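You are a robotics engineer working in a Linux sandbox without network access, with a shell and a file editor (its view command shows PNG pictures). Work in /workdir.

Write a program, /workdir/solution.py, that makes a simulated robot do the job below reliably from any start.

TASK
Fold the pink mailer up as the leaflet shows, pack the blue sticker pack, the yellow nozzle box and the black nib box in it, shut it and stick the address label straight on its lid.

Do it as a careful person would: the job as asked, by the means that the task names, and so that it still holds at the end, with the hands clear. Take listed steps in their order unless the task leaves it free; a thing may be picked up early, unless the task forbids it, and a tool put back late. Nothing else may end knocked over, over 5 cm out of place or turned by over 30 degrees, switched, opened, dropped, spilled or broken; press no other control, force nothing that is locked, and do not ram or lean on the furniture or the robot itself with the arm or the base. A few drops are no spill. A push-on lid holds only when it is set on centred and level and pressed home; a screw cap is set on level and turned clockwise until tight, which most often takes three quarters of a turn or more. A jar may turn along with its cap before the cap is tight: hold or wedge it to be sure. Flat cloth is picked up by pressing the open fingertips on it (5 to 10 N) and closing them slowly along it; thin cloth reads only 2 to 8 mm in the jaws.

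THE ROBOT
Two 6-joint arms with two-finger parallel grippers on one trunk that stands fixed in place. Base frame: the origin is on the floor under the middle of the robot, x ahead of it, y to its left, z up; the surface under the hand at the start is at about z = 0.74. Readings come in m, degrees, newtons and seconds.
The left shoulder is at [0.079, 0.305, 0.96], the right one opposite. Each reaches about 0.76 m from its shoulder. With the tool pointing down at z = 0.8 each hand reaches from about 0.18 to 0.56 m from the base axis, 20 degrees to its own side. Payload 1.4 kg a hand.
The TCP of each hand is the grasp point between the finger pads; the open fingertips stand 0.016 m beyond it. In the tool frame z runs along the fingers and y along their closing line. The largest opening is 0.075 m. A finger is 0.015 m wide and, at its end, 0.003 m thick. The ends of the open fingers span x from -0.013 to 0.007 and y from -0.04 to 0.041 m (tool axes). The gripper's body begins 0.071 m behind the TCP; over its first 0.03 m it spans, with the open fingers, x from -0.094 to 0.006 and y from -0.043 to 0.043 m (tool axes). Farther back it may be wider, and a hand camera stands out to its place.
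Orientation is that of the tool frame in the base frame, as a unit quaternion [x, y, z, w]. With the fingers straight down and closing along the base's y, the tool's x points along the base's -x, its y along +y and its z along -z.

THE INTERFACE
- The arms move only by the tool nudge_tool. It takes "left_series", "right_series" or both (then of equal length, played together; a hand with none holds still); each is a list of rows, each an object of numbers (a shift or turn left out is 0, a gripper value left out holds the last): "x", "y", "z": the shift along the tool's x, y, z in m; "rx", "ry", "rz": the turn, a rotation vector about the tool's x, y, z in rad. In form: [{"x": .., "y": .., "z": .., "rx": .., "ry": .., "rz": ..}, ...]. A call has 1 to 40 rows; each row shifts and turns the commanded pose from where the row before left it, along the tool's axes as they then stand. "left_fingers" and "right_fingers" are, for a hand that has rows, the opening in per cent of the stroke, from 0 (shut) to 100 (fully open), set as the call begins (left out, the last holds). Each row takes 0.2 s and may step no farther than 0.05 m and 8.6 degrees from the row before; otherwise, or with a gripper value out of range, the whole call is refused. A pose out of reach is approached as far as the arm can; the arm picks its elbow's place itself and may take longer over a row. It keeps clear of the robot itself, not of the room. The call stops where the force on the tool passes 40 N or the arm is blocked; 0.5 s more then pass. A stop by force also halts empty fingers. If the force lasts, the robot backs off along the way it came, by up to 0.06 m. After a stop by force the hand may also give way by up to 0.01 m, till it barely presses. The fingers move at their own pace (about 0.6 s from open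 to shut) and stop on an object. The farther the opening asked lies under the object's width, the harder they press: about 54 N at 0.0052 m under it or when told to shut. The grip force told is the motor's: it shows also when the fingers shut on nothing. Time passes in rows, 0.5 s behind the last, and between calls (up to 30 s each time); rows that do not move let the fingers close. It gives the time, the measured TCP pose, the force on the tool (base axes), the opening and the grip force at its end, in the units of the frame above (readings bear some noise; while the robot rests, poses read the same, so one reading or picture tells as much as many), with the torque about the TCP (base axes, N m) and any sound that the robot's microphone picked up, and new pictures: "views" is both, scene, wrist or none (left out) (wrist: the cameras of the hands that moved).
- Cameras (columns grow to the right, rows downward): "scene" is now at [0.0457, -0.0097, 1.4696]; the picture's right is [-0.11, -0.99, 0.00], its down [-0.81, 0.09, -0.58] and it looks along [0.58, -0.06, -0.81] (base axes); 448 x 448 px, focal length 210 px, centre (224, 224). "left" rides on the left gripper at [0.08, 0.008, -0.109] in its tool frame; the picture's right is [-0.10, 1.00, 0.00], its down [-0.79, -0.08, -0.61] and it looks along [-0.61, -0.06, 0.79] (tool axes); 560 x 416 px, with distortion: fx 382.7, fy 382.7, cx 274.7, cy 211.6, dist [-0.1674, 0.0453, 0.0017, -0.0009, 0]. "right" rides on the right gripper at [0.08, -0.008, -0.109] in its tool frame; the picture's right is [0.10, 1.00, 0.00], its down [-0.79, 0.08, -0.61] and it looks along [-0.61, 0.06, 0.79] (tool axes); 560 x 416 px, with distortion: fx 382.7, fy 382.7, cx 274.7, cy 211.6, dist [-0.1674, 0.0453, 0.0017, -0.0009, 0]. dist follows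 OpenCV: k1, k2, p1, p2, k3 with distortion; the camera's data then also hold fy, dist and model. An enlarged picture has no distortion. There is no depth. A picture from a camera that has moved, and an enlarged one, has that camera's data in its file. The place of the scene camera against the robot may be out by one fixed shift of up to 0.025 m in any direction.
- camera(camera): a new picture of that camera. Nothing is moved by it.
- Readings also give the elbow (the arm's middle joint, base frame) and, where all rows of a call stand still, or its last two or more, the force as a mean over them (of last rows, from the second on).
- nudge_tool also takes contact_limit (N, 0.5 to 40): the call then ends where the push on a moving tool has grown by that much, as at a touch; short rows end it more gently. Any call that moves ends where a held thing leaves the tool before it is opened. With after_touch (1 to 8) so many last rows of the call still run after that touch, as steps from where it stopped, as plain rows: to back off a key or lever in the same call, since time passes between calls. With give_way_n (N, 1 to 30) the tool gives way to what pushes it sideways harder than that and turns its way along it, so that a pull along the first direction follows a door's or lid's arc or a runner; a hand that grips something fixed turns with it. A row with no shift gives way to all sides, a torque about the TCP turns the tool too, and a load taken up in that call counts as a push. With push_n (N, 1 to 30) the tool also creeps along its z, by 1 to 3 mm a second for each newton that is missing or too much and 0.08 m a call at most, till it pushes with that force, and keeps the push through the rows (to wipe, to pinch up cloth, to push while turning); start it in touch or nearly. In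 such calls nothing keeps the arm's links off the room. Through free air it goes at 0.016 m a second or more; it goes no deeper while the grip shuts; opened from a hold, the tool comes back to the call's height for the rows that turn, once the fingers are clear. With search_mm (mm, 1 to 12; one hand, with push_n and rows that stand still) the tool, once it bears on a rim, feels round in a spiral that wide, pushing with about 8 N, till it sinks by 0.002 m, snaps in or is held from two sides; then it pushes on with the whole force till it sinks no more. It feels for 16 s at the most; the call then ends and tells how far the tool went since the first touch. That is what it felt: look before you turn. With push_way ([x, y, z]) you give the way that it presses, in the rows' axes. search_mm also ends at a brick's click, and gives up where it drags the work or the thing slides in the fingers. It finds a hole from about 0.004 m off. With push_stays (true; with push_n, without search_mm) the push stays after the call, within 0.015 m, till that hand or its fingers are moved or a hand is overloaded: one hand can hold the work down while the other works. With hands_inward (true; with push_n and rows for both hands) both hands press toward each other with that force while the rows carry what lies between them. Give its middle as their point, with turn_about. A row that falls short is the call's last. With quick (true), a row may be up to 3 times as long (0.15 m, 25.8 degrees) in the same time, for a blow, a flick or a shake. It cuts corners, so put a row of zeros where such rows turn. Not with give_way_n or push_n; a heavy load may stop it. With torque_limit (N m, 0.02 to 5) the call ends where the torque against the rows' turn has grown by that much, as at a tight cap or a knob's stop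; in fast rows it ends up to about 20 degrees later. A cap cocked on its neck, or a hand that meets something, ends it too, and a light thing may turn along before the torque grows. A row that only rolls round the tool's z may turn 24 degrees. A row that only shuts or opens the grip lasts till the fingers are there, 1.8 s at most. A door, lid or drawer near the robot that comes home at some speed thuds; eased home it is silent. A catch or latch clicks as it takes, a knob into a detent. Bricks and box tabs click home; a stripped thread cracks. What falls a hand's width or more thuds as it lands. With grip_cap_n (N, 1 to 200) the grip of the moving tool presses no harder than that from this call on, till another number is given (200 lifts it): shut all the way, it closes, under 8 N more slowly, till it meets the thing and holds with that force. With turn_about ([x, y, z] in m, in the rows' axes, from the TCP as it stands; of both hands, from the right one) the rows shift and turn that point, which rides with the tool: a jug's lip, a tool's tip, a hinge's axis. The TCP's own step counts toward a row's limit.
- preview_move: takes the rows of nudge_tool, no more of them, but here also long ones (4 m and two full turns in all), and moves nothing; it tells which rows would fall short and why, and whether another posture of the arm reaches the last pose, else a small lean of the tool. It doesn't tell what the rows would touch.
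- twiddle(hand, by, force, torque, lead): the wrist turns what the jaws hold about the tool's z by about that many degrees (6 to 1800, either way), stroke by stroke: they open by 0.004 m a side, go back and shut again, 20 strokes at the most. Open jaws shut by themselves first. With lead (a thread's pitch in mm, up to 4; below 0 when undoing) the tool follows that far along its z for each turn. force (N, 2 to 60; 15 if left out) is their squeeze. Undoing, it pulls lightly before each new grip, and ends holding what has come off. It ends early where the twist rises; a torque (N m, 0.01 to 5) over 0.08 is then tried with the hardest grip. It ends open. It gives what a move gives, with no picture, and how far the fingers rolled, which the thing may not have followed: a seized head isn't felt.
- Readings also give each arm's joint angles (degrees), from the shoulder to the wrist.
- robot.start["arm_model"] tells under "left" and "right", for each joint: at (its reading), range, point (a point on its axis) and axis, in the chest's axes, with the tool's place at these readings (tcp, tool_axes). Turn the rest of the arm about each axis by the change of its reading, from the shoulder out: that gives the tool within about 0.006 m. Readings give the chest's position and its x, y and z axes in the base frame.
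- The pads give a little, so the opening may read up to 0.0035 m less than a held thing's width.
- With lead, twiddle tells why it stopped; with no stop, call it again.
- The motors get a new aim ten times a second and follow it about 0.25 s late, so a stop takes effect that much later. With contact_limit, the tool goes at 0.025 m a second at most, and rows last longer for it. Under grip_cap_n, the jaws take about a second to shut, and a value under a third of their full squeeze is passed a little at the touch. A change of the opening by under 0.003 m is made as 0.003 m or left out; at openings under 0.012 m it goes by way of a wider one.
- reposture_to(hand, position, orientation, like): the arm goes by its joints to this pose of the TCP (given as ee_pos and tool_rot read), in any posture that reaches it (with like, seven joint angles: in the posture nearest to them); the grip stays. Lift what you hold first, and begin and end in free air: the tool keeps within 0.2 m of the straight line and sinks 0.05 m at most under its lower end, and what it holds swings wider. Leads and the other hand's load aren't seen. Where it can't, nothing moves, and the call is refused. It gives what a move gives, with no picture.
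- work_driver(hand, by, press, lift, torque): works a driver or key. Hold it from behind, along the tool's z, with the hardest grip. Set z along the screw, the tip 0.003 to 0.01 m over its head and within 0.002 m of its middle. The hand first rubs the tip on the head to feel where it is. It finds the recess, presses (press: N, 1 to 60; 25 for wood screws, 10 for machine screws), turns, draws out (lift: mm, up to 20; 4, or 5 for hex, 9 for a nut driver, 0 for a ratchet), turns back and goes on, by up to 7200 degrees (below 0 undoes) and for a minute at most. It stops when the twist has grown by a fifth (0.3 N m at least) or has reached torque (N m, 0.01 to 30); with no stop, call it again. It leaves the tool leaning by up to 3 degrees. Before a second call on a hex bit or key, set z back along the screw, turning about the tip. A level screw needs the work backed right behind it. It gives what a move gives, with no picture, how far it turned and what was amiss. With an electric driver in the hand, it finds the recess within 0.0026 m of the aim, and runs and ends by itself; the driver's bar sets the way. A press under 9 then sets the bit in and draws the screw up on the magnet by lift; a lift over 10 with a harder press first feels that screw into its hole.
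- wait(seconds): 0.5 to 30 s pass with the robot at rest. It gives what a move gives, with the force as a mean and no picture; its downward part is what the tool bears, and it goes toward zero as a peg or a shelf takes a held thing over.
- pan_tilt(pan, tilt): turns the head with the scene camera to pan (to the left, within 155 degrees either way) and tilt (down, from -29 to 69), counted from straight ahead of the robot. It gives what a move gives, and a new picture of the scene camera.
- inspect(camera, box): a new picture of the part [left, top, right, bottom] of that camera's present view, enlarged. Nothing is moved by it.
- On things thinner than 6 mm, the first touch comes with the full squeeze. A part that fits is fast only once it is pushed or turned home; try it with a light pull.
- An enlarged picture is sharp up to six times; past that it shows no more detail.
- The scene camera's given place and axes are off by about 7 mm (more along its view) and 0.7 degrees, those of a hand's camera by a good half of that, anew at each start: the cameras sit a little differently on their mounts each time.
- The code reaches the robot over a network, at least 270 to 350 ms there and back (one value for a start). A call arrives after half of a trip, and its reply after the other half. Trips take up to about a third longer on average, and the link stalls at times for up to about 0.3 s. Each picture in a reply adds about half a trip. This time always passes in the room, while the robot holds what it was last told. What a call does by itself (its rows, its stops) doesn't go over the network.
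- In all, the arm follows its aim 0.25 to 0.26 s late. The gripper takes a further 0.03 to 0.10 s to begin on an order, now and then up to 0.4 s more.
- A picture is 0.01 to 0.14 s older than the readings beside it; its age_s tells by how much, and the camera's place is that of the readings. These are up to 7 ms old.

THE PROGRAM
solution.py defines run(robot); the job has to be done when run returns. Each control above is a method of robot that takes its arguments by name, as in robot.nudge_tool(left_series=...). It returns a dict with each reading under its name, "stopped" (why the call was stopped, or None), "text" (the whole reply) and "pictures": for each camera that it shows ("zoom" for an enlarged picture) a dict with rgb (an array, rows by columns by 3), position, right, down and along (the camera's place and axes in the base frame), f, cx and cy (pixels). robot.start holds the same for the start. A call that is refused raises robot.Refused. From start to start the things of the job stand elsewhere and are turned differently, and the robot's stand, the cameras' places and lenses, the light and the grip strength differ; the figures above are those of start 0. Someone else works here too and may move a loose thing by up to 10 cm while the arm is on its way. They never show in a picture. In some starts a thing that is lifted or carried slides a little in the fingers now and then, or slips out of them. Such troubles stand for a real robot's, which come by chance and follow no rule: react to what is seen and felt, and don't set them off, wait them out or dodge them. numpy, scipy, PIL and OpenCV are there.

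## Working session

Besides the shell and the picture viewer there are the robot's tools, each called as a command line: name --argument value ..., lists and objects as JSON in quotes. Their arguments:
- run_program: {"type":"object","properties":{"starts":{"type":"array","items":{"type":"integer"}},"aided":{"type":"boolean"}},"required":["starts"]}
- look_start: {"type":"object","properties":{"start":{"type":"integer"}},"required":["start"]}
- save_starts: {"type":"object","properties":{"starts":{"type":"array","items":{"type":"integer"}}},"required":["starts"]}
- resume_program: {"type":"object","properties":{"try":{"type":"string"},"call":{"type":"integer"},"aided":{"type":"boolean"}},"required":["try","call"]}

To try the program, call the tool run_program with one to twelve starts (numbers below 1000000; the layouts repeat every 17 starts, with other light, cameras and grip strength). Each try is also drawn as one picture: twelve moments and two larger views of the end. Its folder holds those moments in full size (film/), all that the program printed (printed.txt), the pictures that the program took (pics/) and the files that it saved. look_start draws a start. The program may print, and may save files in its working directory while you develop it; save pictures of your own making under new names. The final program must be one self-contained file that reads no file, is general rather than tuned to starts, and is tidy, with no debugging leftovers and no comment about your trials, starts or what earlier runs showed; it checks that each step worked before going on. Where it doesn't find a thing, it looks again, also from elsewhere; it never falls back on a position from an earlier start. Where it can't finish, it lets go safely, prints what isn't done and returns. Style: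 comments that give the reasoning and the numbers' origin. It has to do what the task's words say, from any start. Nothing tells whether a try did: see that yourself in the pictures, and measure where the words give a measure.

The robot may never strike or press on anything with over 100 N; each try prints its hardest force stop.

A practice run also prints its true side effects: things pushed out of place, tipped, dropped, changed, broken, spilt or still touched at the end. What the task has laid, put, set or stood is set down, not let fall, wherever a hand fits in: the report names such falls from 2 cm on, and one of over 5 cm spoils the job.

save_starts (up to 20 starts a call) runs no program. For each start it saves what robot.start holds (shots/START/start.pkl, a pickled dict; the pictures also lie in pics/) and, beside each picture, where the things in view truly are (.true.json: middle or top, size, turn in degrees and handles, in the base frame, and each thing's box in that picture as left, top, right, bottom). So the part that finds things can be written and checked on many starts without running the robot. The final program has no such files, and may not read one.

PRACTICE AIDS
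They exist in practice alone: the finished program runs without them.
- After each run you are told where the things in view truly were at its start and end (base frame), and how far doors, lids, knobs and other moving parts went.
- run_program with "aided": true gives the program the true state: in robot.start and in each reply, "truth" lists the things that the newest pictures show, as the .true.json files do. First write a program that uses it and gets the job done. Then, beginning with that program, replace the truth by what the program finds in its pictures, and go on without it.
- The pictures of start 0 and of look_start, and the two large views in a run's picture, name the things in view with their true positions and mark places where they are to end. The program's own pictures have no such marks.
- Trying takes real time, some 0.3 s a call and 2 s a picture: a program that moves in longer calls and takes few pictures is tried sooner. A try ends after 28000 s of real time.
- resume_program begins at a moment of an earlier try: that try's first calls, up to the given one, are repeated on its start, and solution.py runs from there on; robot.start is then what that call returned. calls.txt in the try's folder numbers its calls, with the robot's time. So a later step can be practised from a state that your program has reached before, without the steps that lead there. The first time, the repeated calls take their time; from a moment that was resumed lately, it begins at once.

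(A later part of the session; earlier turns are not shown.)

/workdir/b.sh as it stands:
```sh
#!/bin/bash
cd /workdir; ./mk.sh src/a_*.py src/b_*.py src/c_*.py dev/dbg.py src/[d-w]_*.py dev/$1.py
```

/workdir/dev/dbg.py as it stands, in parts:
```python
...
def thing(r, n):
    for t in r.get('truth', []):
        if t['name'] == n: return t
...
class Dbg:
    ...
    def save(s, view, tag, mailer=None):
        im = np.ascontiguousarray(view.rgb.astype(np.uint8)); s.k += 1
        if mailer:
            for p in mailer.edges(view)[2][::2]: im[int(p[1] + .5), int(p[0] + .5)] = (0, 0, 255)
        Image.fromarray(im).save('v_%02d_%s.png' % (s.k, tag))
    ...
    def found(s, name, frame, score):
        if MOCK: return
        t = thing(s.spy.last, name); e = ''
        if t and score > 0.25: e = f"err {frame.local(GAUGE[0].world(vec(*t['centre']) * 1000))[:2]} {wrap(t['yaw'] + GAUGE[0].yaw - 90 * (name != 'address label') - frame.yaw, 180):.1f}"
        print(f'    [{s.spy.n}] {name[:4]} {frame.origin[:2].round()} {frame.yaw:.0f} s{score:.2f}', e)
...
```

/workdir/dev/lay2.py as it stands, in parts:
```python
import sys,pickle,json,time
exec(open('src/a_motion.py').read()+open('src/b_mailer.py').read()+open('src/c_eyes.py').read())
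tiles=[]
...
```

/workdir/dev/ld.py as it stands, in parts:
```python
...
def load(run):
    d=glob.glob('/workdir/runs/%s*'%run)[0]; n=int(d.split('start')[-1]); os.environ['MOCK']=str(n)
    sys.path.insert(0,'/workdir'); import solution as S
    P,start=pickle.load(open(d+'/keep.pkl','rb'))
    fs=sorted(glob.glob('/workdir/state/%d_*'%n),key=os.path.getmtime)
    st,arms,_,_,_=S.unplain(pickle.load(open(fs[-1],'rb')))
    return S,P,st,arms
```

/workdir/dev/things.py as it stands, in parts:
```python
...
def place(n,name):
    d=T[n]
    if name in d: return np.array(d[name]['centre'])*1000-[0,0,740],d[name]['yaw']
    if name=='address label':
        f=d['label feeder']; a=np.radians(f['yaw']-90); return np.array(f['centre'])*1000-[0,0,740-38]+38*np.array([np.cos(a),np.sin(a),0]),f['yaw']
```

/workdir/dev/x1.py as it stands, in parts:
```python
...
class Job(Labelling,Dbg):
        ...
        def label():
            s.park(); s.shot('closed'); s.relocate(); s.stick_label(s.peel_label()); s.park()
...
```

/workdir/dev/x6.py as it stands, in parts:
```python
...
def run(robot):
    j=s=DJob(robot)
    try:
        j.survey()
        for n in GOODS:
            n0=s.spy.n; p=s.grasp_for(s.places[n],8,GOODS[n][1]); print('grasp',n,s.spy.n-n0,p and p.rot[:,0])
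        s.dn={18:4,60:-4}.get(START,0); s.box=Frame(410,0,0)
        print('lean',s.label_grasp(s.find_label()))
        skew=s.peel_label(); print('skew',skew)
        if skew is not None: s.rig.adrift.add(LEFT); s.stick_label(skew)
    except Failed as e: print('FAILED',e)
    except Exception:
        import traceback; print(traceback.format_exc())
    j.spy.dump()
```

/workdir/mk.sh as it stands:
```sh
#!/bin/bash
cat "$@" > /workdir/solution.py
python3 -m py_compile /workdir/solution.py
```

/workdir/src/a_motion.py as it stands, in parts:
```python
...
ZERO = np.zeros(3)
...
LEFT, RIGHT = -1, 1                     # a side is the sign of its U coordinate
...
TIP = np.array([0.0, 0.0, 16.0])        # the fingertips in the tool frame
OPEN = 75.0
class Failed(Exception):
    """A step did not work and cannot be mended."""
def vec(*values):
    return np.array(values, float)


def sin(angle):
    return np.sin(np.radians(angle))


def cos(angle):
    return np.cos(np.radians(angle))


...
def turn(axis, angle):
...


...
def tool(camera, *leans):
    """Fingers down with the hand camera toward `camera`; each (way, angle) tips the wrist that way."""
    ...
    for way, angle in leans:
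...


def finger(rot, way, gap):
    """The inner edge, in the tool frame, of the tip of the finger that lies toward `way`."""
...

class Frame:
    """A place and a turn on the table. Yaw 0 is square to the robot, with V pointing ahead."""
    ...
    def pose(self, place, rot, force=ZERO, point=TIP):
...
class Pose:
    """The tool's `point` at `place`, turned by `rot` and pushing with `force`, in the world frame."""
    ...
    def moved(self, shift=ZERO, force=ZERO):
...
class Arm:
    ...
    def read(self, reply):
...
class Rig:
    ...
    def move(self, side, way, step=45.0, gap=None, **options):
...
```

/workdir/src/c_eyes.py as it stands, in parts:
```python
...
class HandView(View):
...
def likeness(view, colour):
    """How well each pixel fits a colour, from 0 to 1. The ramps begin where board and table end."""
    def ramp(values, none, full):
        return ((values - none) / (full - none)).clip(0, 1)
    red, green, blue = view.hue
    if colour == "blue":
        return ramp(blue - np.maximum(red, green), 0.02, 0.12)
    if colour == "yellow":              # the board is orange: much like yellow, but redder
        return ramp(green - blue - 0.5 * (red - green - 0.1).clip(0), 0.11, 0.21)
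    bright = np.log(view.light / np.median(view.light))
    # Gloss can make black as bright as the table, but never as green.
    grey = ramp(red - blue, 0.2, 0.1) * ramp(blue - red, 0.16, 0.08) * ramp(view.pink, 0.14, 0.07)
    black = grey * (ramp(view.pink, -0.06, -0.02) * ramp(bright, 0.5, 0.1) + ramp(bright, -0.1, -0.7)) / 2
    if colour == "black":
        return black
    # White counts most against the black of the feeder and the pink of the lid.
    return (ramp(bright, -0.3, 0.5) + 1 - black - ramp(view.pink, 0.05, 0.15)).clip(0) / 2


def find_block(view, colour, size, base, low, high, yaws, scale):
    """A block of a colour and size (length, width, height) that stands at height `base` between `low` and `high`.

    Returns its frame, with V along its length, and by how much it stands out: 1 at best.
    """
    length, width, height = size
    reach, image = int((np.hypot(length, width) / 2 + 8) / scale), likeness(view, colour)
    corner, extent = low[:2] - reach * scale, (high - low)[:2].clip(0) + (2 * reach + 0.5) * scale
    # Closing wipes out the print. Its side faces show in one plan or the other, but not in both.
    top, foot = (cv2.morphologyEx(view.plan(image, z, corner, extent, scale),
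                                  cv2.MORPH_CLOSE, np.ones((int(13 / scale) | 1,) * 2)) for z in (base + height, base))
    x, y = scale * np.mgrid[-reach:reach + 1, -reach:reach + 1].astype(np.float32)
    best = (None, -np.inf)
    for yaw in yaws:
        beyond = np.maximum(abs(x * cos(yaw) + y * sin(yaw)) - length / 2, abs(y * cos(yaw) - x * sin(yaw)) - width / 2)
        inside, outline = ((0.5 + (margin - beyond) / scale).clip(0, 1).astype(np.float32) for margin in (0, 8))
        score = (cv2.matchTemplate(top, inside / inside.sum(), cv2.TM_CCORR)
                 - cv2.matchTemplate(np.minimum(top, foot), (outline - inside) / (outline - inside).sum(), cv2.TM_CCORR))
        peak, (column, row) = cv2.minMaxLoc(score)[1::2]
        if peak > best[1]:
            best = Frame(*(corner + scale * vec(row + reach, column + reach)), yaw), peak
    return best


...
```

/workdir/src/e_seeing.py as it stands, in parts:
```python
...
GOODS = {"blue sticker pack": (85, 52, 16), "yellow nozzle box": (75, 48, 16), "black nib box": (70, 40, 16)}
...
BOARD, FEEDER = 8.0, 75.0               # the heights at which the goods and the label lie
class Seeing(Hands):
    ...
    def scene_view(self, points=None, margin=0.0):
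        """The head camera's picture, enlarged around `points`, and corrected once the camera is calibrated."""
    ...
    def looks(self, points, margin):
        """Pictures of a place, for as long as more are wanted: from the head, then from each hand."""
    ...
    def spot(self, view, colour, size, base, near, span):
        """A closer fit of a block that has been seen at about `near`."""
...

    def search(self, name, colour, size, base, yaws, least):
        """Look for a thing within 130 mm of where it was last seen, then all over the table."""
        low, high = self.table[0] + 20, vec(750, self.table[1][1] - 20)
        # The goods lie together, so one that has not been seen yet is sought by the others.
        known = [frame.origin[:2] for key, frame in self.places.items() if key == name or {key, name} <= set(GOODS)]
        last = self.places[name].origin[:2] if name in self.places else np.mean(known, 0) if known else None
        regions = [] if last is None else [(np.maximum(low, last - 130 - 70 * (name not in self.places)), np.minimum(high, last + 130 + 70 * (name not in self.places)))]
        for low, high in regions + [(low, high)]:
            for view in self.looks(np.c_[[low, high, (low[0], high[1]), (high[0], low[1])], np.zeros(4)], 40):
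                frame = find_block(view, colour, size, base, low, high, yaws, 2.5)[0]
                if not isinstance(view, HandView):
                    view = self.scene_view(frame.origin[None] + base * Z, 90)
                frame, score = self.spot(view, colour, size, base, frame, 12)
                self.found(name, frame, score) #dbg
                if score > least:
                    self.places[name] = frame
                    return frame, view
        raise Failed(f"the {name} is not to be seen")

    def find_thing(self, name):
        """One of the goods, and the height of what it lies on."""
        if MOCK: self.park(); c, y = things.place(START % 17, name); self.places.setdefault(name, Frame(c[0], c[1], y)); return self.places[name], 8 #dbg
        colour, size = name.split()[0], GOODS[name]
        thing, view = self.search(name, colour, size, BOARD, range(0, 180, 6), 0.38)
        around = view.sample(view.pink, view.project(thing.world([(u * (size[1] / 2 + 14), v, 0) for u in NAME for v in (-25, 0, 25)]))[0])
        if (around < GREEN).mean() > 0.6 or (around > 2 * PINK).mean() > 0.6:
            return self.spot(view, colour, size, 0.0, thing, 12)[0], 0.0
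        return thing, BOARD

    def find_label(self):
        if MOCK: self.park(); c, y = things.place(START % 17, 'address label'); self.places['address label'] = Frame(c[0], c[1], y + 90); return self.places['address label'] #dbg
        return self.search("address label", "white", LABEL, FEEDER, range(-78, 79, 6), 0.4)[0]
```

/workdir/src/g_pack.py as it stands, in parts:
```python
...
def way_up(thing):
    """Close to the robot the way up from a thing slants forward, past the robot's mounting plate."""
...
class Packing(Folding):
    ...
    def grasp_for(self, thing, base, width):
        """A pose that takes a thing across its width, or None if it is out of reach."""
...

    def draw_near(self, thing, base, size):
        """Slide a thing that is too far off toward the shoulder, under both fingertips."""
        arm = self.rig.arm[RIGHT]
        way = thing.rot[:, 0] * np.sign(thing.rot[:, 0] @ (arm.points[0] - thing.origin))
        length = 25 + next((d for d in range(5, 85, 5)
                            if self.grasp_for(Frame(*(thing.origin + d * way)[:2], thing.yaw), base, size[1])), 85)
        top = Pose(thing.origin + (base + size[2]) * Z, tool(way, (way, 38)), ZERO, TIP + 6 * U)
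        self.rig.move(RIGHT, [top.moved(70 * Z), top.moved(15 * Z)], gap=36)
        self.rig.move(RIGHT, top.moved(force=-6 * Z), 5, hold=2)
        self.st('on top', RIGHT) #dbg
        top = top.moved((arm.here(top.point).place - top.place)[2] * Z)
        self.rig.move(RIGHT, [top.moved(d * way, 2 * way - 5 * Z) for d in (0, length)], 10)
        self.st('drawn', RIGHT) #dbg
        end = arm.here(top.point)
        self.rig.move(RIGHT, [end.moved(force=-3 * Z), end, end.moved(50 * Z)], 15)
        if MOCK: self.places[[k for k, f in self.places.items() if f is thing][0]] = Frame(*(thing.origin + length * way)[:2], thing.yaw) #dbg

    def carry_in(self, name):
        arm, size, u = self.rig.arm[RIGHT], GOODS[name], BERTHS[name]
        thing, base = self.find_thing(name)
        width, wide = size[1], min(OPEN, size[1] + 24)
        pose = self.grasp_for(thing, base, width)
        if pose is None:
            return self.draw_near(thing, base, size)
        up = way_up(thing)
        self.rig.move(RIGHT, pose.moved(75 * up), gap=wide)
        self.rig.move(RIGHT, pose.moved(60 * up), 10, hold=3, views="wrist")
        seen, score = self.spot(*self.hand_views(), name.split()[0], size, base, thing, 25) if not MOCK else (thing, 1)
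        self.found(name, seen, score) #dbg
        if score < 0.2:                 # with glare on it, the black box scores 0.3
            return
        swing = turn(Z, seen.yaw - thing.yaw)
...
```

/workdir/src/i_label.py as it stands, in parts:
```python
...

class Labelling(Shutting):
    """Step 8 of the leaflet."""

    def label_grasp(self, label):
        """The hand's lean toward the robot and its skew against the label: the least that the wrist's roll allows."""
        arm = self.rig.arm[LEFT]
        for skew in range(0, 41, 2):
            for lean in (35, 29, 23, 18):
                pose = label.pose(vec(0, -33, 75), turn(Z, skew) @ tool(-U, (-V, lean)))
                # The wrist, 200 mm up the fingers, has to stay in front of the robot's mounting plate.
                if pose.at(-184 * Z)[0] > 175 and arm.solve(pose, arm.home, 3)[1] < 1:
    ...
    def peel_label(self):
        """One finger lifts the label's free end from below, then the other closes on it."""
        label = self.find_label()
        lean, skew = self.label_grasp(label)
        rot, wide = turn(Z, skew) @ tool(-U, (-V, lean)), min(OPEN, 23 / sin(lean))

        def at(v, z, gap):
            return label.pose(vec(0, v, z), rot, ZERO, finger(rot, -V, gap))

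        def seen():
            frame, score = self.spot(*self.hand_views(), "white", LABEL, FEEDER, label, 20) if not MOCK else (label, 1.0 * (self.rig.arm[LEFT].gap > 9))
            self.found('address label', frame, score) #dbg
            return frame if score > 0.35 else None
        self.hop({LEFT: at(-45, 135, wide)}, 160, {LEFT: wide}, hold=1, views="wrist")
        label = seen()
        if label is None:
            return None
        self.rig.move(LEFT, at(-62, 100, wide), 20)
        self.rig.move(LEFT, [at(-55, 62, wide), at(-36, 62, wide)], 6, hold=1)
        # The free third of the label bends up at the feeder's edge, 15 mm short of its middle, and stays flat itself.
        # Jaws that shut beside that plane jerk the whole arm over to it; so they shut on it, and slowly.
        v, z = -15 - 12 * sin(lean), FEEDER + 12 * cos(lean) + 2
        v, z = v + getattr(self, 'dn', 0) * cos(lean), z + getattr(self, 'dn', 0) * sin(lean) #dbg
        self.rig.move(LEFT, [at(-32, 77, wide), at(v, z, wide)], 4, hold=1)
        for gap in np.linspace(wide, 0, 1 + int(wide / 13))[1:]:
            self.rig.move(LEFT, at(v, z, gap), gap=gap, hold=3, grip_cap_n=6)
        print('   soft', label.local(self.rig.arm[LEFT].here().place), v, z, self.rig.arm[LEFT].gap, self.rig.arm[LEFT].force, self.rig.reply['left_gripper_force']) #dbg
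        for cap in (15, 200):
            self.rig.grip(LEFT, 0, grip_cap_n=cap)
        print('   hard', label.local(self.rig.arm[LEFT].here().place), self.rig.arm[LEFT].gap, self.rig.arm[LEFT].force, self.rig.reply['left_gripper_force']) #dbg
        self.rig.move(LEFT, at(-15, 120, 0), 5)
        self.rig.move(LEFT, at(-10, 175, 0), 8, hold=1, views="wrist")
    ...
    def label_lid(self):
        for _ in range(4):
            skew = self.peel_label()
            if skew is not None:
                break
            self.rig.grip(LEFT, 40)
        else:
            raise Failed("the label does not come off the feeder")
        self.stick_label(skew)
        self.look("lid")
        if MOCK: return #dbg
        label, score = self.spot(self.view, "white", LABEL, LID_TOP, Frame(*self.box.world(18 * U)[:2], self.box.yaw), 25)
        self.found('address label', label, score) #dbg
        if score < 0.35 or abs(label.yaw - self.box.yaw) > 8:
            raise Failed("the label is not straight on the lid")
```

View /tmp/lv.png

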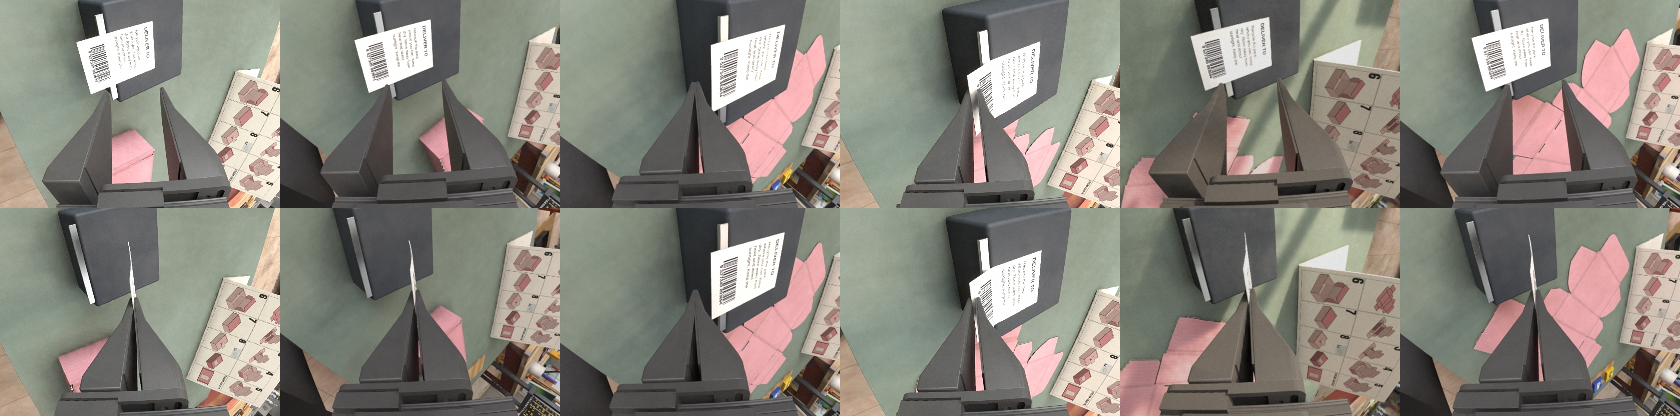

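```bash
cd /workdir && python3 - <<'E'
def sub(f,a,b):
    s=open(f).read(); assert s.count(a)==1,(f,a,s.count(a)); open(f,'w').write(s.replace(a,b))
f='src/c_eyes.py'
s=open(f).read(); i=s.index("    bright = np.log(view.light / np.median"); j=s.index("def find_block")
s=s[:i]+'''    if colour == "white":               # bright even in its weakest channel; where that is saturated, pink is not real
        least = view.rgb.min(2)
        bright = np.log((least + 15) / (np.percentile(least, 98.5) + 15))
        return ramp(bright, -1, -0.1) * (1 - 0.7 * ramp(view.pink, 0.05, 0.15) * (least < 240))
    # Gloss can make black as bright as the table, but never as green.
    bright = np.log(view.light / np.median(view.light))
    grey = ramp(red - blue, 0.2, 0.1) * ramp(blue - red, 0.16, 0.08) * ramp(view.pink, 0.14, 0.07)
    return grey * (ramp(view.pink, -0.06, -0.02) * ramp(bright, 0.5, 0.1) + ramp(bright, -0.1, -0.7)) / 2


'''+s[j:]
open(f,'w').write(s)
sub(f,'''def find_block(view, colour, size, base, low, high, yaws, scale):
    """A block of a colour and size (length, width, height) that stands at height `base` between `low` and `high`.
''','''def find_block(view, colour, size, base, low, high, yaws, scale, avoid=()):
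    """A block of a colour and size (length, width, height) that stands at height `base`
    between `low` and `high`, but not at the places to `avoid`.
''')
sub(f,'''        peak, (column, row) = cv2.minMaxLoc(score)[1::2]
''','''        for place in avoid:
            cv2.circle(score, ((place[:2] - corner) / scale - reach)[::-1].astype(int).tolist(), int(60 / scale), -1, -1)
        peak, (column, row) = cv2.minMaxLoc(score)[1::2]
''')
f='src/e_seeing.py'
s=open(f).read(); i=s.index("    def search("); j=s.index("    def find_thing")
s=s[:i]+'''    def search(self, name, colour, size, base, yaws, least):
        """Look for a thing around where it was last seen, then all over the table."""
        table = self.table[0] + 20, vec(750, self.table[1][1] - 20)
        # A thing may have been moved by 100 mm. Goods that have not been seen yet lie within 200 mm of the others.
        known = [frame.origin[:2] for key, frame in self.places.items() if {key, name} <= set(GOODS)]
        known, span = ([self.places[name].origin[:2]], 130) if name in self.places else (known, 200)
        regions = [np.clip(np.mean(known, 0) + vec([-span], [span]), *table)] if known else []
        for low, high in regions + [table]:
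            for view in self.looks(np.c_[[low, high, (low[0], high[1]), (high[0], low[1])], np.zeros(4)], 40):
                wrong = []
                for _ in range(3):
                    frame = find_block(view, colour, size, base, low, high, yaws, 2.5, wrong)[0]
                    close = view if isinstance(view, HandView) else self.scene_view(frame.origin[None] + base * Z, 90)
                    frame, score = self.spot(close, colour, size, base, frame, 12)
                    self.found(name, frame, score) #dbg
                    if score > least:
                        self.places[name] = frame
                        return frame, close
                    wrong.append(frame.origin)
        raise Failed(f"the {name} is not to be seen")

'''+s[j:]
s=s.replace("range(-78, 79, 6), 0.4)[0]","range(-78, 79, 6), 0.43)[0]")
open(f,'w').write(s)

f='src/g_pack.py'
s=open(f).read(); i=s.index("    def draw_near("); j=s.index("        self.rig.move(RIGHT, top.moved(force=-6")
s=s[:i]+'''    def slide_thing(self, thing, base, size):
        """Slide a thing under both fingertips to where it can be taken: toward the shoulder, or away if too close."""
        arm = self.rig.arm[RIGHT]
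        way = thing.rot[:, 0] * np.sign(thing.rot[:, 0] @ (arm.points[0] - thing.origin))
        way, rot, gap = (way, tool(way, (way, 38)), 36) if thing.origin[0] > 330 else (U, tool(-U, (U, 20)), 24)
        length = 25 + next((d for d in range(5, 85, 10)
                            if self.grasp_for(Frame(*(thing.origin + d * way)[:2], thing.yaw), base, size[1])), 85)
        top = Pose(thing.origin + (base + size[2]) * Z, rot, ZERO, TIP + 6 * np.sign(rot[2, 0]) * -U)
        self.rig.move(RIGHT, [top.moved(70 * way_up(thing)), top.moved(15 * Z)], gap=gap)
'''+s[j:]
s=s.replace("self.draw_near(","self.slide_thing(").replace("[end.moved(force=-3 * Z), end, end.moved(50 * Z)]","[end.moved(force=-3 * Z), end, end.moved(50 * way_up(thing))]")
open(f,'w').write(s)

f='src/i_label.py'
sub(f,'''        rot, wide = turn(Z, skew) @ tool(-U, (-V, lean)), min(OPEN, 23 / sin(lean))

        def at(v, z, gap):
            return label.pose(vec(0, v, z), rot, ZERO, finger(rot, -V, gap))
''','''        rot, wide = turn(Z, skew) @ tool(-U, (-V, lean)), min(OPEN, 31 / sin(lean))

        def at(v, z, gap):
            return label.pose(vec(aside(skew), v, z), rot, ZERO, finger(rot, -V, gap))
''')
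sub(f,"return frame if score > 0.35 else None","return frame if score > 0.3 else None")
sub(f,'''        self.rig.move(LEFT, [at(-55, 62, wide), at(-36, 62, wide)], 6, hold=1)
''','''        # The upper finger passes 8 mm over the label. The lower one's slanting face stops 6 mm short of the label's end
        # and meets it going straight up: pushed along its length, the label would slide back onto the feeder.
        low = FEEDER + 8 - wide * sin(lean)
        short = min(-37, -51 - (30 - aside(skew)) * sin(skew) + (FEEDER - low) * sin(lean) / cos(lean))
        self.rig.move(LEFT, [at(-55, low, wide), at(short, low, wide)], 6, hold=1)
''')
sub(f,"[at(-32, 77, wide), at(v, z, wide)]","[at(-37, 70, wide), at(-34, 81, wide), at(v, z, wide)]")
sub(f,'''

class Labelling''','''

def aside(skew):
    """A skewed hand takes the label near its corner, so that the broad part of the finger stands clear of it."""
    return min(18, 1.5 * skew)


class Labelling''')
sub(f,"        u = 19\n","        u = 19 + aside(skew)\n")
sub(f,"if score < 0.35 or abs","if score < 0.4 or abs")
E
sed -i 's/s.dn={18:4,60:-4}.get(START,0); //; /for n in GOODS:/,+1d' dev/x6.py; cat dev/x6.py; ./b.sh x6; grep -n "np.sign(rot\[2, 0\])" src/g_pack.py
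```

```text
class DJob(Job,Dbg):
    def __init__(s,robot):
        spy=Spy(robot); s.setup(spy); Job.__init__(s,spy); s.hint({})
LID_TOP=3.0
def run(robot):
    j=s=DJob(robot)
    try:
        j.survey()
        s.box=Frame(410,0,0)
        print('lean',s.label_grasp(s.find_label()))
        skew=s.peel_label(); print('skew',skew)
        if skew is not None: s.rig.adrift.add(LEFT); s.stick_label(skew)
    except Failed as e: print('FAILED',e)
    except Exception:
        import traceback; print(traceback.format_exc())
    j.spy.dump()
40:        top = Pose(thing.origin + (base + size[2]) * Z, rot, ZERO, TIP + 6 * np.sign(rot[2, 0]) * -U)
```

```bash
cd /workdir && sed -i 's/TIP + 6 \* np.sign(rot\[2, 0\]) \* -U/TIP - 6 * np.sign(rot[2, 0]) * U/' src/g_pack.py && ./b.sh x6
```

```text
(no output)
```

run_program --starts '[27,29,31,19]' --aided true

```text
start 27: the program ran to its end; ended at 101 s after 53 calls; force stops 0; side effects: none; picture: runs/066_start27/film.png
truly, at the start (base frame, m): pink mailer middle [0.387, 0.051, 0.741], turned -78.0 degrees; blue sticker pack middle [0.405, -0.391, 0.756], turned 125.0 degrees; pink mailer inside top [0.391, 0.052, 0.743], turned -78.0 degrees; yellow nozzle box middle [0.336, -0.441, 0.756], turned 125.0 degrees; black nib box middle [0.474, -0.342, 0.756], turned 125.0 degrees; address label middle [0.456, 0.353, 0.815], turned -124.0 degrees; pink mailer left inner wall middle [0.343, 0.263, 0.741], turned to 0.0 degrees (shut 90.0, open 0.0); label feeder middle [0.487, 0.332, 0.777], turned -124.0 degrees; pink mailer left wall top middle [0.351, 0.225, 0.741], turned to 0.0 degrees (shut 90.0, open 0.0); pink mailer left outer wall middle [0.358, 0.187, 0.741], turned to 0.0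 degrees (shut 90.0, open 0.0); order goods board middle [0.405, -0.391, 0.744], turned 125.0 degrees; pink mailer left front ear middle [0.264, 0.157, 0.741], turned to -0.0 degrees (shut 90.0, open 0.0); pink mailer left back ear middle [0.457, 0.197, 0.741], turned to 0.0 degrees (shut 90.0, open 0.0); pink mailer left lid wing middle [0.556, 0.208, 0.741], turned to 0.0 degrees (shut 90.0, open 0.0); pink mailer front wall middle [0.29, 0.031, 0.741], turned to 0.0 degrees (shut 90.0, open 0.0); pink mailer back wall middle [0.484, 0.071, 0.741], turned to -0.0 degrees (shut 90.0, open 0.0)
truly, at the end (base frame, m): pink mailer middle [0.365, 0.055, 0.741], turned -84.0 degrees; blue sticker pack middle [0.405, -0.391, 0.756], turned 125.0 degrees; pink mailer inside top [0.369, 0.055, 0.743], turned -84.0 degrees; yellow nozzle box middle [0.336, -0.441, 0.756], turned 125.0 degrees; black nib box middle [0.474, -0.342, 0.756], turned 125.0 degrees; address label middle [0.373, -0.016, 0.743], turned -104.0 degrees; pink mailer right outer wall middle [0.38, -0.083, 0.741], turned to -0.0 degrees (shut 90.0, open 0.0); pink mailer right wall top middle [0.384, -0.122, 0.742], turned to 0.0 degrees (shut 90.0, open 0.0); pink mailer right front ear middle [0.281, -0.084, 0.742], turned to 0.0 degrees (shut 90.0, open 0.0); pink mailer front wall middle [0.266, 0.044, 0.742], turned to 0.1 degrees (shut 90.0, open 0.0); pink mailer right back ear middle [0.476, -0.062, 0.742], turned to 0.0 degrees (shut 90.0, open 0.0); pink mailer back wall middle [0.464, 0.066, 0.741], turned to -0.0 degrees (shut 90.0, open 0.0); pink mailer right inner wall middle [0.388, -0.16, 0.742], turned to -0.0 degrees (shut 90.0, open 0.0); pink mailer right lid wing middle [0.574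, -0.041, 0.742], turned to 0.0 degrees (shut 90.0, open 0.0); pink mailer left outer wall middle [0.349, 0.193, 0.742], turned to 0.0 degrees (shut 90.0, open 0.0); pink mailer lid middle [0.561, 0.077, 0.742], turned to 0.0 degrees (shut 90.0, open 0.0)
truly, parts that move: pink mailer left inner wall turns from 90 (shut) to 0 (open) degrees: 0 at the start, 0 to 0 on the way, 0 at the end; pink mailer left wall top turns from 90 (shut) to 0 (open) degrees: 0 at the start, 0 to 0 on the way, 0 at the end; pink mailer left outer wall turns from 90 (shut) to 0 (open) degrees: 0 at the start, 0 to 0.1 on the way, 0 at the end; pink mailer left front ear turns from 90 (shut) to 0 (open) degrees: -0 at the start, -0 to 0.1 on the way, 0.1 at the end; pink mailer left back ear turns from 90 (shut) to 0 (open) degrees: 0 at the start, 0 to 0.1 on the way, 0.1 at the end; pink mailer left lid wing turns from 90 (shut) to 0 (open) degrees: 0 at the start, 0 to 0 on the way, 0 at the end; pink mailer front wall turns from 90 (shut) to 0 (open) degrees: 0 at the start, 0 to 0.1 on the way, 0.1 at the end; pink mailer back wall turns from 90 (shut) to 0 (open) degrees: -0 at the start, -0 to -0 on the way, -0 at the end

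start 29: the program ran to its end; ended at 104 s after 53 calls; force stops 0; side effects: none; picture: runs/066_start29/film.png
truly, at the start (base frame, m): pink mailer middle [0.398, 0.026, 0.741], turned -108.0 degrees; blue sticker pack middle [0.416, -0.396, 0.756], turned -5.0 degrees; pink mailer inside top [0.402, 0.024, 0.743], turned -108.0 degrees; yellow nozzle box middle [0.423, -0.312, 0.756], turned -5.0 degrees; black nib box middle [0.408, -0.481, 0.756], turned -5.0 degrees; address label middle [0.473, 0.385, 0.815], turned -118.0 degrees; pink mailer right inner wall middle [0.332, -0.18, 0.741], turned to 0.0 degrees (shut 90.0, open 0.0); label feeder middle [0.507, 0.368, 0.777], turned -118.0 degrees; pink mailer right wall top middle [0.344, -0.144, 0.741], turned to 0.0 degrees (shut 90.0, open 0.0); pink mailer right outer wall middle [0.356, -0.107, 0.741], turned to 0.0 degrees (shut 90.0, open 0.0); order goods board middle [0.416, -0.396, 0.744], turned -5.0 degrees; pink mailer left front ear middle [0.343, 0.178, 0.741], turned to -0.0 degrees (shut 90.0, open 0.0); pink mailer right front ear middle [0.265, -0.068, 0.741], turned to -0.0 degrees (shut 90.0, open 0.0); pink mailer left inner wall middle [0.463, 0.232, 0.741], turned to 0.0 degrees (shut 90.0, open 0.0); pink mailer right back ear middle [0.452, -0.127, 0.741], turned to 0.0 degrees (shut 90.0, open 0.0); pink mailer left wall top middle [0.452, 0.195, 0.741], turned to 0.0 degrees (shut 90.0, open 0.0)
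truly, at the end (base frame, m): pink mailer middle [0.398, 0.027, 0.741], turned -111.0 degrees; blue sticker pack middle [0.416, -0.396, 0.756], turned -5.0 degrees; pink mailer inside top [0.401, 0.025, 0.743], turned -111.0 degrees; yellow nozzle box middle [0.423, -0.312, 0.756], turned -5.0 degrees; black nib box middle [0.408, -0.481, 0.756], turned -5.0 degrees; address label middle [0.407, -0.016, 0.743], turned -99.0 degrees; pink mailer right outer wall middle [0.348, -0.103, 0.742], turned to 0.0 degrees (shut 90.0, open 0.0); pink mailer front wall middle [0.305, 0.062, 0.742], turned to 0.0 degrees (shut 90.0, open 0.0); pink mailer right front ear middle [0.26, -0.059, 0.742], turned to 0.0 degrees (shut 90.0, open 0.0); pink mailer back wall middle [0.491, -0.009, 0.742], turned to 0.0 degrees (shut 90.0, open 0.0); pink mailer right wall top middle [0.334, -0.14, 0.742], turned to 0.0 degrees (shut 90.0, open 0.0); pink mailer right back ear middle [0.444, -0.129, 0.742], turned to 0.0 degrees (shut 90.0, open 0.0); pink mailer right inner wall middle [0.321, -0.175, 0.742], turned to 0.0 degrees (shut 90.0, open 0.0); pink mailer left outer wall middle [0.447, 0.156, 0.742], turned to 0.1 degrees (shut 90.0, open 0.0); pink mailer left front ear middle [0.352, 0.182, 0.742], turned to 0.2 degrees (shut 90.0, open 0.0); pink mailer left back ear middle [0.535, 0.112, 0.742], turned to 0.2 degrees (shut 90.0, open 0.0)
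truly, parts that move: pink mailer right inner wall turns from 90 (shut) to 0 (open) degrees: 0 at the start, 0 to 0 on the way, 0 at the end; pink mailer right wall top turns from 90 (shut) to 0 (open) degrees: 0 at the start, 0 to 0 on the way, 0 at the end; pink mailer right outer wall turns from 90 (shut) to 0 (open) degrees: 0 at the start, 0 to 0 on the way, 0 at the end; pink mailer left front ear turns from 90 (shut) to 0 (open) degrees: -0 at the start, -0 to 0.2 on the way, 0.2 at the end; pink mailer right front ear turns from 90 (shut) to 0 (open) degrees: -0 at the start, -0 to -0 on the way, 0 at the end; pink mailer left inner wall turns from 90 (shut) to 0 (open) degrees: 0 at the start, 0 to 0 on the way, 0 at the end; pink mailer right back ear turns from 90 (shut) to 0 (open) degrees: 0 at the start, 0 to 0 on the way, 0 at the end; pink mailer left wall top turns from 90 (shut) to 0 (open) degrees: 0 at the start, 0 to 0 on the way, 0 at the end

start 31: the program ran to its end; ended at 103 s after 53 calls; force stops 0; side effects: none; picture: runs/066_start31/film.png
truly, at the start (base frame, m): pink mailer middle [0.415, 0.064, 0.741], turned -97.0 degrees; blue sticker pack middle [0.549, -0.402, 0.756], turned 63.0 degrees; pink mailer inside top [0.419, 0.063, 0.743], turned -97.0 degrees; yellow nozzle box middle [0.473, -0.364, 0.756], turned 63.0 degrees; black nib box middle [0.624, -0.441, 0.756], turned 63.0 degrees; address label middle [0.474, 0.411, 0.815], turned -117.0 degrees; pink mailer front wall middle [0.317, 0.076, 0.741], turned to 0.0 degrees (shut 90.0, open 0.0); pink mailer left front ear middle [0.334, 0.204, 0.741], turned to -0.0 degrees (shut 90.0, open 0.0); pink mailer right front ear middle [0.302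, -0.052, 0.741], turned to -0.0 degrees (shut 90.0, open 0.0); pink mailer left outer wall middle [0.432, 0.202, 0.741], turned to 0.0 degrees (shut 90.0, open 0.0); pink mailer left wall top middle [0.437, 0.24, 0.741], turned to 0.0 degrees (shut 90.0, open 0.0); pink mailer right outer wall middle [0.398, -0.074, 0.741], turned to 0.0 degrees (shut 90.0, open 0.0); pink mailer back wall middle [0.514, 0.051, 0.741], turned to -0.0 degrees (shut 90.0, open 0.0); pink mailer left inner wall middle [0.442, 0.278, 0.741], turned to 0.0 degrees (shut 90.0, open 0.0); pink mailer right wall top middle [0.393, -0.113, 0.741], turned to 0.0 degrees (shut 90.0, open 0.0); pink mailer left back ear middle [0.529, 0.179, 0.741], turned to 0.0 degrees (shut 90.0, open 0.0)
truly, at the end (base frame, m): pink mailer middle [0.405, 0.06, 0.741], turned -99.0 degrees; blue sticker pack middle [0.549, -0.402, 0.756], turned 63.0 degrees; pink mailer inside top [0.409, 0.059, 0.743], turned -99.0 degrees; yellow nozzle box middle [0.473, -0.364, 0.756], turned 63.0 degrees; black nib box middle [0.624, -0.441, 0.756], turned 63.0 degrees; address label middle [0.403, -0.016, 0.743], turned -100.0 degrees; pink mailer right outer wall middle [0.383, -0.077, 0.742], turned to 0.1 degrees (shut 90.0, open 0.0); pink mailer right front ear middle [0.288, -0.052, 0.742], turned to 0.0 degrees (shut 90.0, open 0.0); pink mailer right wall top middle [0.377, -0.116, 0.742], turned to -0.0 degrees (shut 90.0, open 0.0); pink mailer front wall middle [0.307, 0.075, 0.742], turned to 0.0 degrees (shut 90.0, open 0.0); pink mailer right back ear middle [0.482, -0.083, 0.742], turned to 0.0 degrees (shut 90.0, open 0.0); pink mailer back wall middle [0.503, 0.044, 0.742], turned to 0.0 degrees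 (shut 90.0, open 0.0); pink mailer right inner wall middle [0.371, -0.154, 0.742], turned to -0.0 degrees (shut 90.0, open 0.0); pink mailer left outer wall middle [0.427, 0.197, 0.742], turned to 0.0 degrees (shut 90.0, open 0.0); pink mailer left front ear middle [0.328, 0.202, 0.742], turned to 0.1 degrees (shut 90.0, open 0.0); pink mailer right lid wing middle [0.582, -0.089, 0.742], turned to 0.0 degrees (shut 90.0, open 0.0)
truly, parts that move: pink mailer front wall turns from 90 (shut) to 0 (open) degrees: 0 at the start, 0 to 0 on the way, 0 at the end; pink mailer left front ear turns from 90 (shut) to 0 (open) degrees: -0 at the start, -0 to 0.1 on the way, 0.1 at the end; pink mailer right front ear turns from 90 (shut) to 0 (open) degrees: -0 at the start, -0 to -0 on the way, 0 at the end; pink mailer left outer wall turns from 90 (shut) to 0 (open) degrees: 0 at the start, 0 to 0.1 on the way, 0 at the end; pink mailer left wall top turns from 90 (shut) to 0 (open) degrees: 0 at the start, 0 to 0 on the way, 0 at the end; pink mailer right outer wall turns from 90 (shut) to 0 (open) degrees: 0 at the start, 0 to 0.1 on the way, 0.1 at the end; pink mailer back wall turns from 90 (shut) to 0 (open) degrees: -0 at the start, -0 to -0 on the way, 0 at the end; pink mailer left inner wall turns from 90 (shut) to 0 (open) degrees: 0 at the start, 0 to 0 on the way, 0 at the end

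start 19: the program ran to its end; ended at 104 s after 53 calls; force stops 0; side effects: none; picture: runs/066_start19/film.png
truly, at the start (base frame, m): pink mailer middle [0.381, -0.048, 0.741], turned -55.0 degrees; blue sticker pack middle [0.437, -0.473, 0.756], turned 1.0 degrees; pink mailer inside top [0.384, -0.046, 0.743], turned -55.0 degrees; yellow nozzle box middle [0.436, -0.388, 0.756], turned 1.0 degrees; black nib box middle [0.438, -0.558, 0.756], turned 1.0 degrees; address label middle [0.311, 0.296, 0.815], turned -73.0 degrees; label feeder middle [0.348, 0.307, 0.777], turned -73.0 degrees; pink mailer left inner wall middle [0.257, 0.128, 0.741], turned to 0.0 degrees (shut 90.0, open 0.0); pink mailer left lid wing middle [0.475, 0.162, 0.741], turned to 0.0 degrees (shut 90.0, open 0.0); pink mailer left back ear middle [0.387, 0.113, 0.741], turned to 0.0 degrees (shut 90.0, open 0.0); order goods board middle [0.437, -0.473, 0.744], turned 1.0 degrees; pink mailer left wall top middle [0.279, 0.097, 0.741], turned to 0.0 degrees (shut 90.0, open 0.0); pink mailer left outer wall middle [0.301, 0.065, 0.741], turned to 0.0 degrees (shut 90.0, open 0.0); pink mailer left front ear middle [0.227, 0.0, 0.741], turned to -0.0 degrees (shut 90.0, open 0.0); pink mailer lid middle [0.543, 0.065, 0.741], turned to -0.0 degrees (shut 90.0, open 0.0); pink mailer back wall middle [0.462, 0.009, 0.741], turned to -0.0 degrees (shut 90.0, open 0.0)
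truly, at the end (base frame, m): pink mailer middle [0.375, -0.048, 0.741], turned -56.0 degrees; blue sticker pack middle [0.437, -0.473, 0.756], turned 1.0 degrees; pink mailer inside top [0.379, -0.046, 0.743], turned -56.0 degrees; yellow nozzle box middle [0.436, -0.388, 0.756], turned 1.0 degrees; black nib box middle [0.438, -0.558, 0.756], turned 1.0 degrees; address label middle [0.398, -0.019, 0.743], turned -91.0 degrees; pink mailer back wall middle [0.458, 0.008, 0.741], turned to 0.0 degrees (shut 90.0, open 0.0); pink mailer left outer wall middle [0.298, 0.068, 0.742], turned to 0.0 degrees (shut 90.0, open 0.0); pink mailer front wall middle [0.293, -0.103, 0.742], turned to 0.0 degrees (shut 90.0, open 0.0); pink mailer left back ear middle [0.385, 0.114, 0.742], turned to 0.1 degrees (shut 90.0, open 0.0); pink mailer left wall top middle [0.276, 0.1, 0.742], turned to 0.0 degrees (shut 90.0, open 0.0); pink mailer left front ear middle [0.222, 0.004, 0.742], turned to 0.1 degrees (shut 90.0, open 0.0); pink mailer right outer wall middle [0.453, -0.163, 0.742], turned to 0.0 degrees (shut 90.0, open 0.0); pink mailer right back ear middle [0.529, -0.1, 0.742], turned to 0.1 degrees (shut 90.0, open 0.0); pink mailer lid middle [0.539, 0.062, 0.742], turned to -0.0 degrees (shut 90.0, open 0.0); pink mailer left inner wall middle [0.255, 0.132, 0.742], turned to 0.0 degrees (shut 90.0, open 0.0)
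truly, parts that move: pink mailer left inner wall turns from 90 (shut) to 0 (open) degrees: 0 at the start, 0 to 0 on the way, 0 at the end; pink mailer left lid wing turns from 90 (shut) to 0 (open) degrees: 0 at the start, 0 to 0 on the way, 0 at the end; pink mailer left back ear turns from 90 (shut) to 0 (open) degrees: 0 at the start, 0 to 0.1 on the way, 0.1 at the end; pink mailer left wall top turns from 90 (shut) to 0 (open) degrees: 0 at the start, 0 to 0 on the way, 0 at the end; pink mailer left outer wall turns from 90 (shut) to 0 (open) degrees: 0 at the start, 0 to 0 on the way, 0 at the end; pink mailer left front ear turns from 90 (shut) to 0 (open) degrees: -0 at the start, -0 to 0.1 on the way, 0.1 at the end; pink mailer lid turns from 90 (shut) to 0 (open) degrees: -0 at the start, -0 to -0 on the way, -0 at the end; pink mailer back wall turns from 90 (shut) to 0 (open) degrees: -0 at the start, -0 to -0 on the way, 0 at the end
```

```bash
cd /workdir; for r in 27 29 31 19; do echo == $r; sed -n '/^lean/,$p' runs/066_start$r/log.txt; done
```

```text
== 27
lean (35, 16)
    [24] addr [464. 356.] -33 s0.62 err [-0.8  0.6] -0.9
    [25] addr [460. 356.] -34 s0.79 err [-2.5  3.1] 0.1
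   soft [ 18.3 -18.2  87.9] -21.882917236212553 86.8298245314679 0.2 [-0.1 -1.5  0.1] 45.1
   hard [ 18.3 -18.2  88. ] 0.2 [-0.6 -1.8 -1.1] 45.7
[36]peeled l(-345,34,175.2)F(-1,0,-1)g0  |-54,-14 y12 t0
    address label [-357.3   52.5  153. ] -20.9 59
    [37] addr [480. 357.] -29 s0.14 
skew 16
[42]laid l(36,-21,17.0)F(-2,-2,3)g0  |-55,-15 y11 t0
    address label [15.7  7.2 16. ] -9.9 0
[47]open l(38,-11,13.8)F(3,5,4)g42  |-55,-19 y9 t0
    address label [18.7  4.2 18. ] -11.9 0
[52]stuck l(19,-32,91.2)F(1,1,-3)g30  |-58,-36 y6 t0
    address label [ 12.8 -27.8   3. ] -13.9 0
== 29
lean (35, 16)
    [24] addr [476. 381.] -26 s0.64 err [-0.3 -2.1] -1.4
    [25] addr [477. 385.] -28 s0.75 err [ 3.8 -1.2] 0.6
   soft [ 18.7 -21.3  85. ] -21.882917236212553 86.8298245314679 0.4 [3.1 1.  0.4] 42.4
   hard [ 18.6 -21.3  85.1] 0.4 [2.  0.  0.6] 42.4
[36]peeled l(-374,51,173.0)F(-1,-0,-2)g0  |-22,-7 y-17 t0
    address label [-384.2   64.2  148. ] -13.4 60
    [37] addr [497. 387.] -23 s0.20 
skew 16
[42]laid l(35,-21,15.4)F(-1,-0,1)g0  |-24,-6 y-20 t0
    address label [19.3 11.4 17. ] -8.4 0
[47]open l(36,-18,9.2)F(3,4,-2)g42  |-23,-7 y-20 t0
    address label [19.4  2.4  4. ] -8.4 0
[52]stuck l(18,-34,91.9)F(0,1,-2)g30  |-23,-7 y-20 t0
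    address label [19.4  2.4  3. ] -8.4 0
== 31
lean (35, 18)
    [24] addr [482. 404.] -27 s0.71 err [-0.7  0.4] -0.8
    [25] addr [478. 410.] -27 s0.82 err [2.4 5.3] -0.8
   soft [ 18.8 -21.5  87. ] -21.882917236212553 86.8298245314679 0.3 [ 1.5 -0.1  0. ] 19.6
   hard [ 18.9 -21.4  87. ] 0.3 [2.  0.  0.2] 19.3
[36]peeled l(-398,52,174.5)F(0,0,-1)g0  |-59,8 y-8 t0
    address label [-407.    72.2  147. ] -11.8 60
    [37] addr [498. 416.] -19 s0.14 
skew 18
[42]laid l(36,-20,17.6)F(-2,-1,4)g0  |-60,9 y-9 t0
    address label [17.2 13.9 16. ] -9.8 0
[47]open l(36,-17,10.9)F(4,4,0)g42  |-55,-4 y-10 t0
    address label [21.9 -7.1 10. ] -11.8 8
[52]stuck l(16,-35,92.6)F(-1,0,-2)g30  |-55,-2 y-10 t0
    address label [21.  -5.1  3. ] -10.8 0
== 19
lean (29, 0)
    [24] addr [314. 296.] 18 s0.66 err [-0.4 -1.1] -1.1
    [25] addr [314. 296.] 16 s0.77 err [-0.4 -1.1] 0.9
   soft [ -1.8 -15.8  87.7] -20.817715442956043 87.49543648567274 0.2 [-1.7  1.   0.2] 41.0
   hard [ -1.8 -15.8  87.8] 0.2 [-1.   0.7 -0.2] 41.6
[36]peeled l(-296,-102,173.9)F(0,0,-1)g0  |48,-28 y35 t0
    address label [-295.6  -95.2  156. ] 16.9 64
    [37] addr [330. 316.] 7 s0.17 
skew 0
[42]laid l(19,-23,14.3)F(-1,1,2)g0  |48,-28 y35 t0
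    address label [18.6  0.3 19. ] 0.9 12
[47]open l(18,-20,10.2)F(5,5,1)g42  |48,-38 y34 t0
    address label [ 18.6 -14.7   4. ] -1.1 0
[52]stuck l(17,-35,94.4)F(1,1,-2)g30  |48,-34 y34 t0
    address label [ 18.6 -10.7   3. ] -1.1 0
```

```bash
cd /workdir && cat > /tmp/a.py <<'E'
import pickle,numpy as np
from PIL import Image
rows=[]
for r in (27,31,19):
    P,start=pickle.load(open(f'runs/066_start{r}/keep.pkl','rb'))
    rows.append(np.hstack([np.array(Image.fromarray(p['pic']['rgb'][195:275,185:265]).resize((400,400),Image.BICUBIC)) for p in P[-3:]]))
Image.fromarray(np.vstack(rows)).save('/tmp/a.png')
E
python3 /tmp/a.py; cat dev/cl.py; python3 dev/cl.py 066_start27 40 52
```

```text
import pickle,sys,glob,numpy as np
np.set_printoptions(precision=1,suppress=True,linewidth=200)
d=glob.glob('/workdir/runs/'+sys.argv[1]+'*')[0]; a,b=int(sys.argv[2]),int(sys.argv[3])
for c in pickle.load(open(d+'/calls.pkl','rb')):
    if a<=c['n']<=b and c['name']=='nudge_tool':
        r=c['r']; k=c['k']
        for sd in ('left','right'):
            if sd+'_series' in k:
                print(c['n'],'t%.1f'%r['t'],sd[0],len(k[sd+'_series']),'rows ask',round(k.get(sd+'_fingers',-1.3)*.75),k.get('grip_cap_n',''),'pos',1000*np.array(r[sd+'_ee_pos'])-[0,0,740],'F',np.array(r[sd+'_force']),'gap %.1f'%(1000*r[sd+'_finger_gap']),'G',r[sd+'_gripper_force'],'q',np.array(r[sd+'_joint angles'])[[0,1,3,4,5,6]].round(),(r['stopped'] or '')[:60])
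40 t72.3 l 12 rows ask -1  pos [396.8 -40.4 105.9] F [ 2.8 -5.1 -0.1] gap 0.2 G 45.9 q [ 58.  44.  82.  35. 121. -34.] 
41 t74.9 l 8 rows ask -1  pos [397.  -38.8  74.2] F [-0.9  2.2  0.9] gap 0.2 G 45.4 q [ 58.  47.  85.  30. 121. -34.] 
42 t78.5 l 14 rows ask -1  pos [370.7 -37.6  27.8] F [-2.5  2.4  3. ] gap 0.2 G 45.2 q [ 61.  51.  91.  22. 122. -31.] 
44 t81.1 l 6 rows ask -1  pos [381.9 -38.   28.6] F [-3.5  6.2  3.5] gap 0.2 G 45.7 q [ 51.  62.  60.  56.  95. -36.] 
45 t82.3 l 2 rows ask 14  pos [374.  -36.7  25.4] F [ 1.3 -0.2  1.5] gap 14.2 G 0.0 q [ 52.  61.  62.  55.  95. -35.] 
46 t83.6 l 2 rows ask 28  pos [371.6 -37.9  24.3] F [ 0.8 -0.4  2.1] gap 28.0 G 0.1 q [ 52.  60.  65.  53.  95. -35.] 
47 t84.8 l 2 rows ask 42  pos [367.  -39.3  25.1] F [ 5.3 -2.8  4.1] gap 41.8 G 0.0 q [ 53.  59.  66.  52.  96. -34.] 
49 t89.2 l 15 rows ask 30  pos [440.3 -20.   26.8] F [-0.8  0.8  1. ] gap 29.8 G 0.2 q [39. 64. 54. 54. 97. 39.] 
50 t98.0 l 40 rows ask -1  pos [366.  -19.2  21.4] F [-3.6  5.8  6.9] gap 29.8 G 0.0 q [45. 51. 81. 42. 98. 45.] 
51 t99.1 l 1 rows ask -1  pos [365.6 -19.8  24. ] F [ 6.8 -4.3 -2.3] gap 29.8 G 0.1 q [45. 50. 82. 41. 98. 45.] 
52 t100.3 l 2 rows ask -1  pos [366.8 -20.4 103.9] F [ 0.6 -1.  -3. ] gap 29.8 G 0.0 q [45. 44. 74. 56. 98. 45.] 
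```

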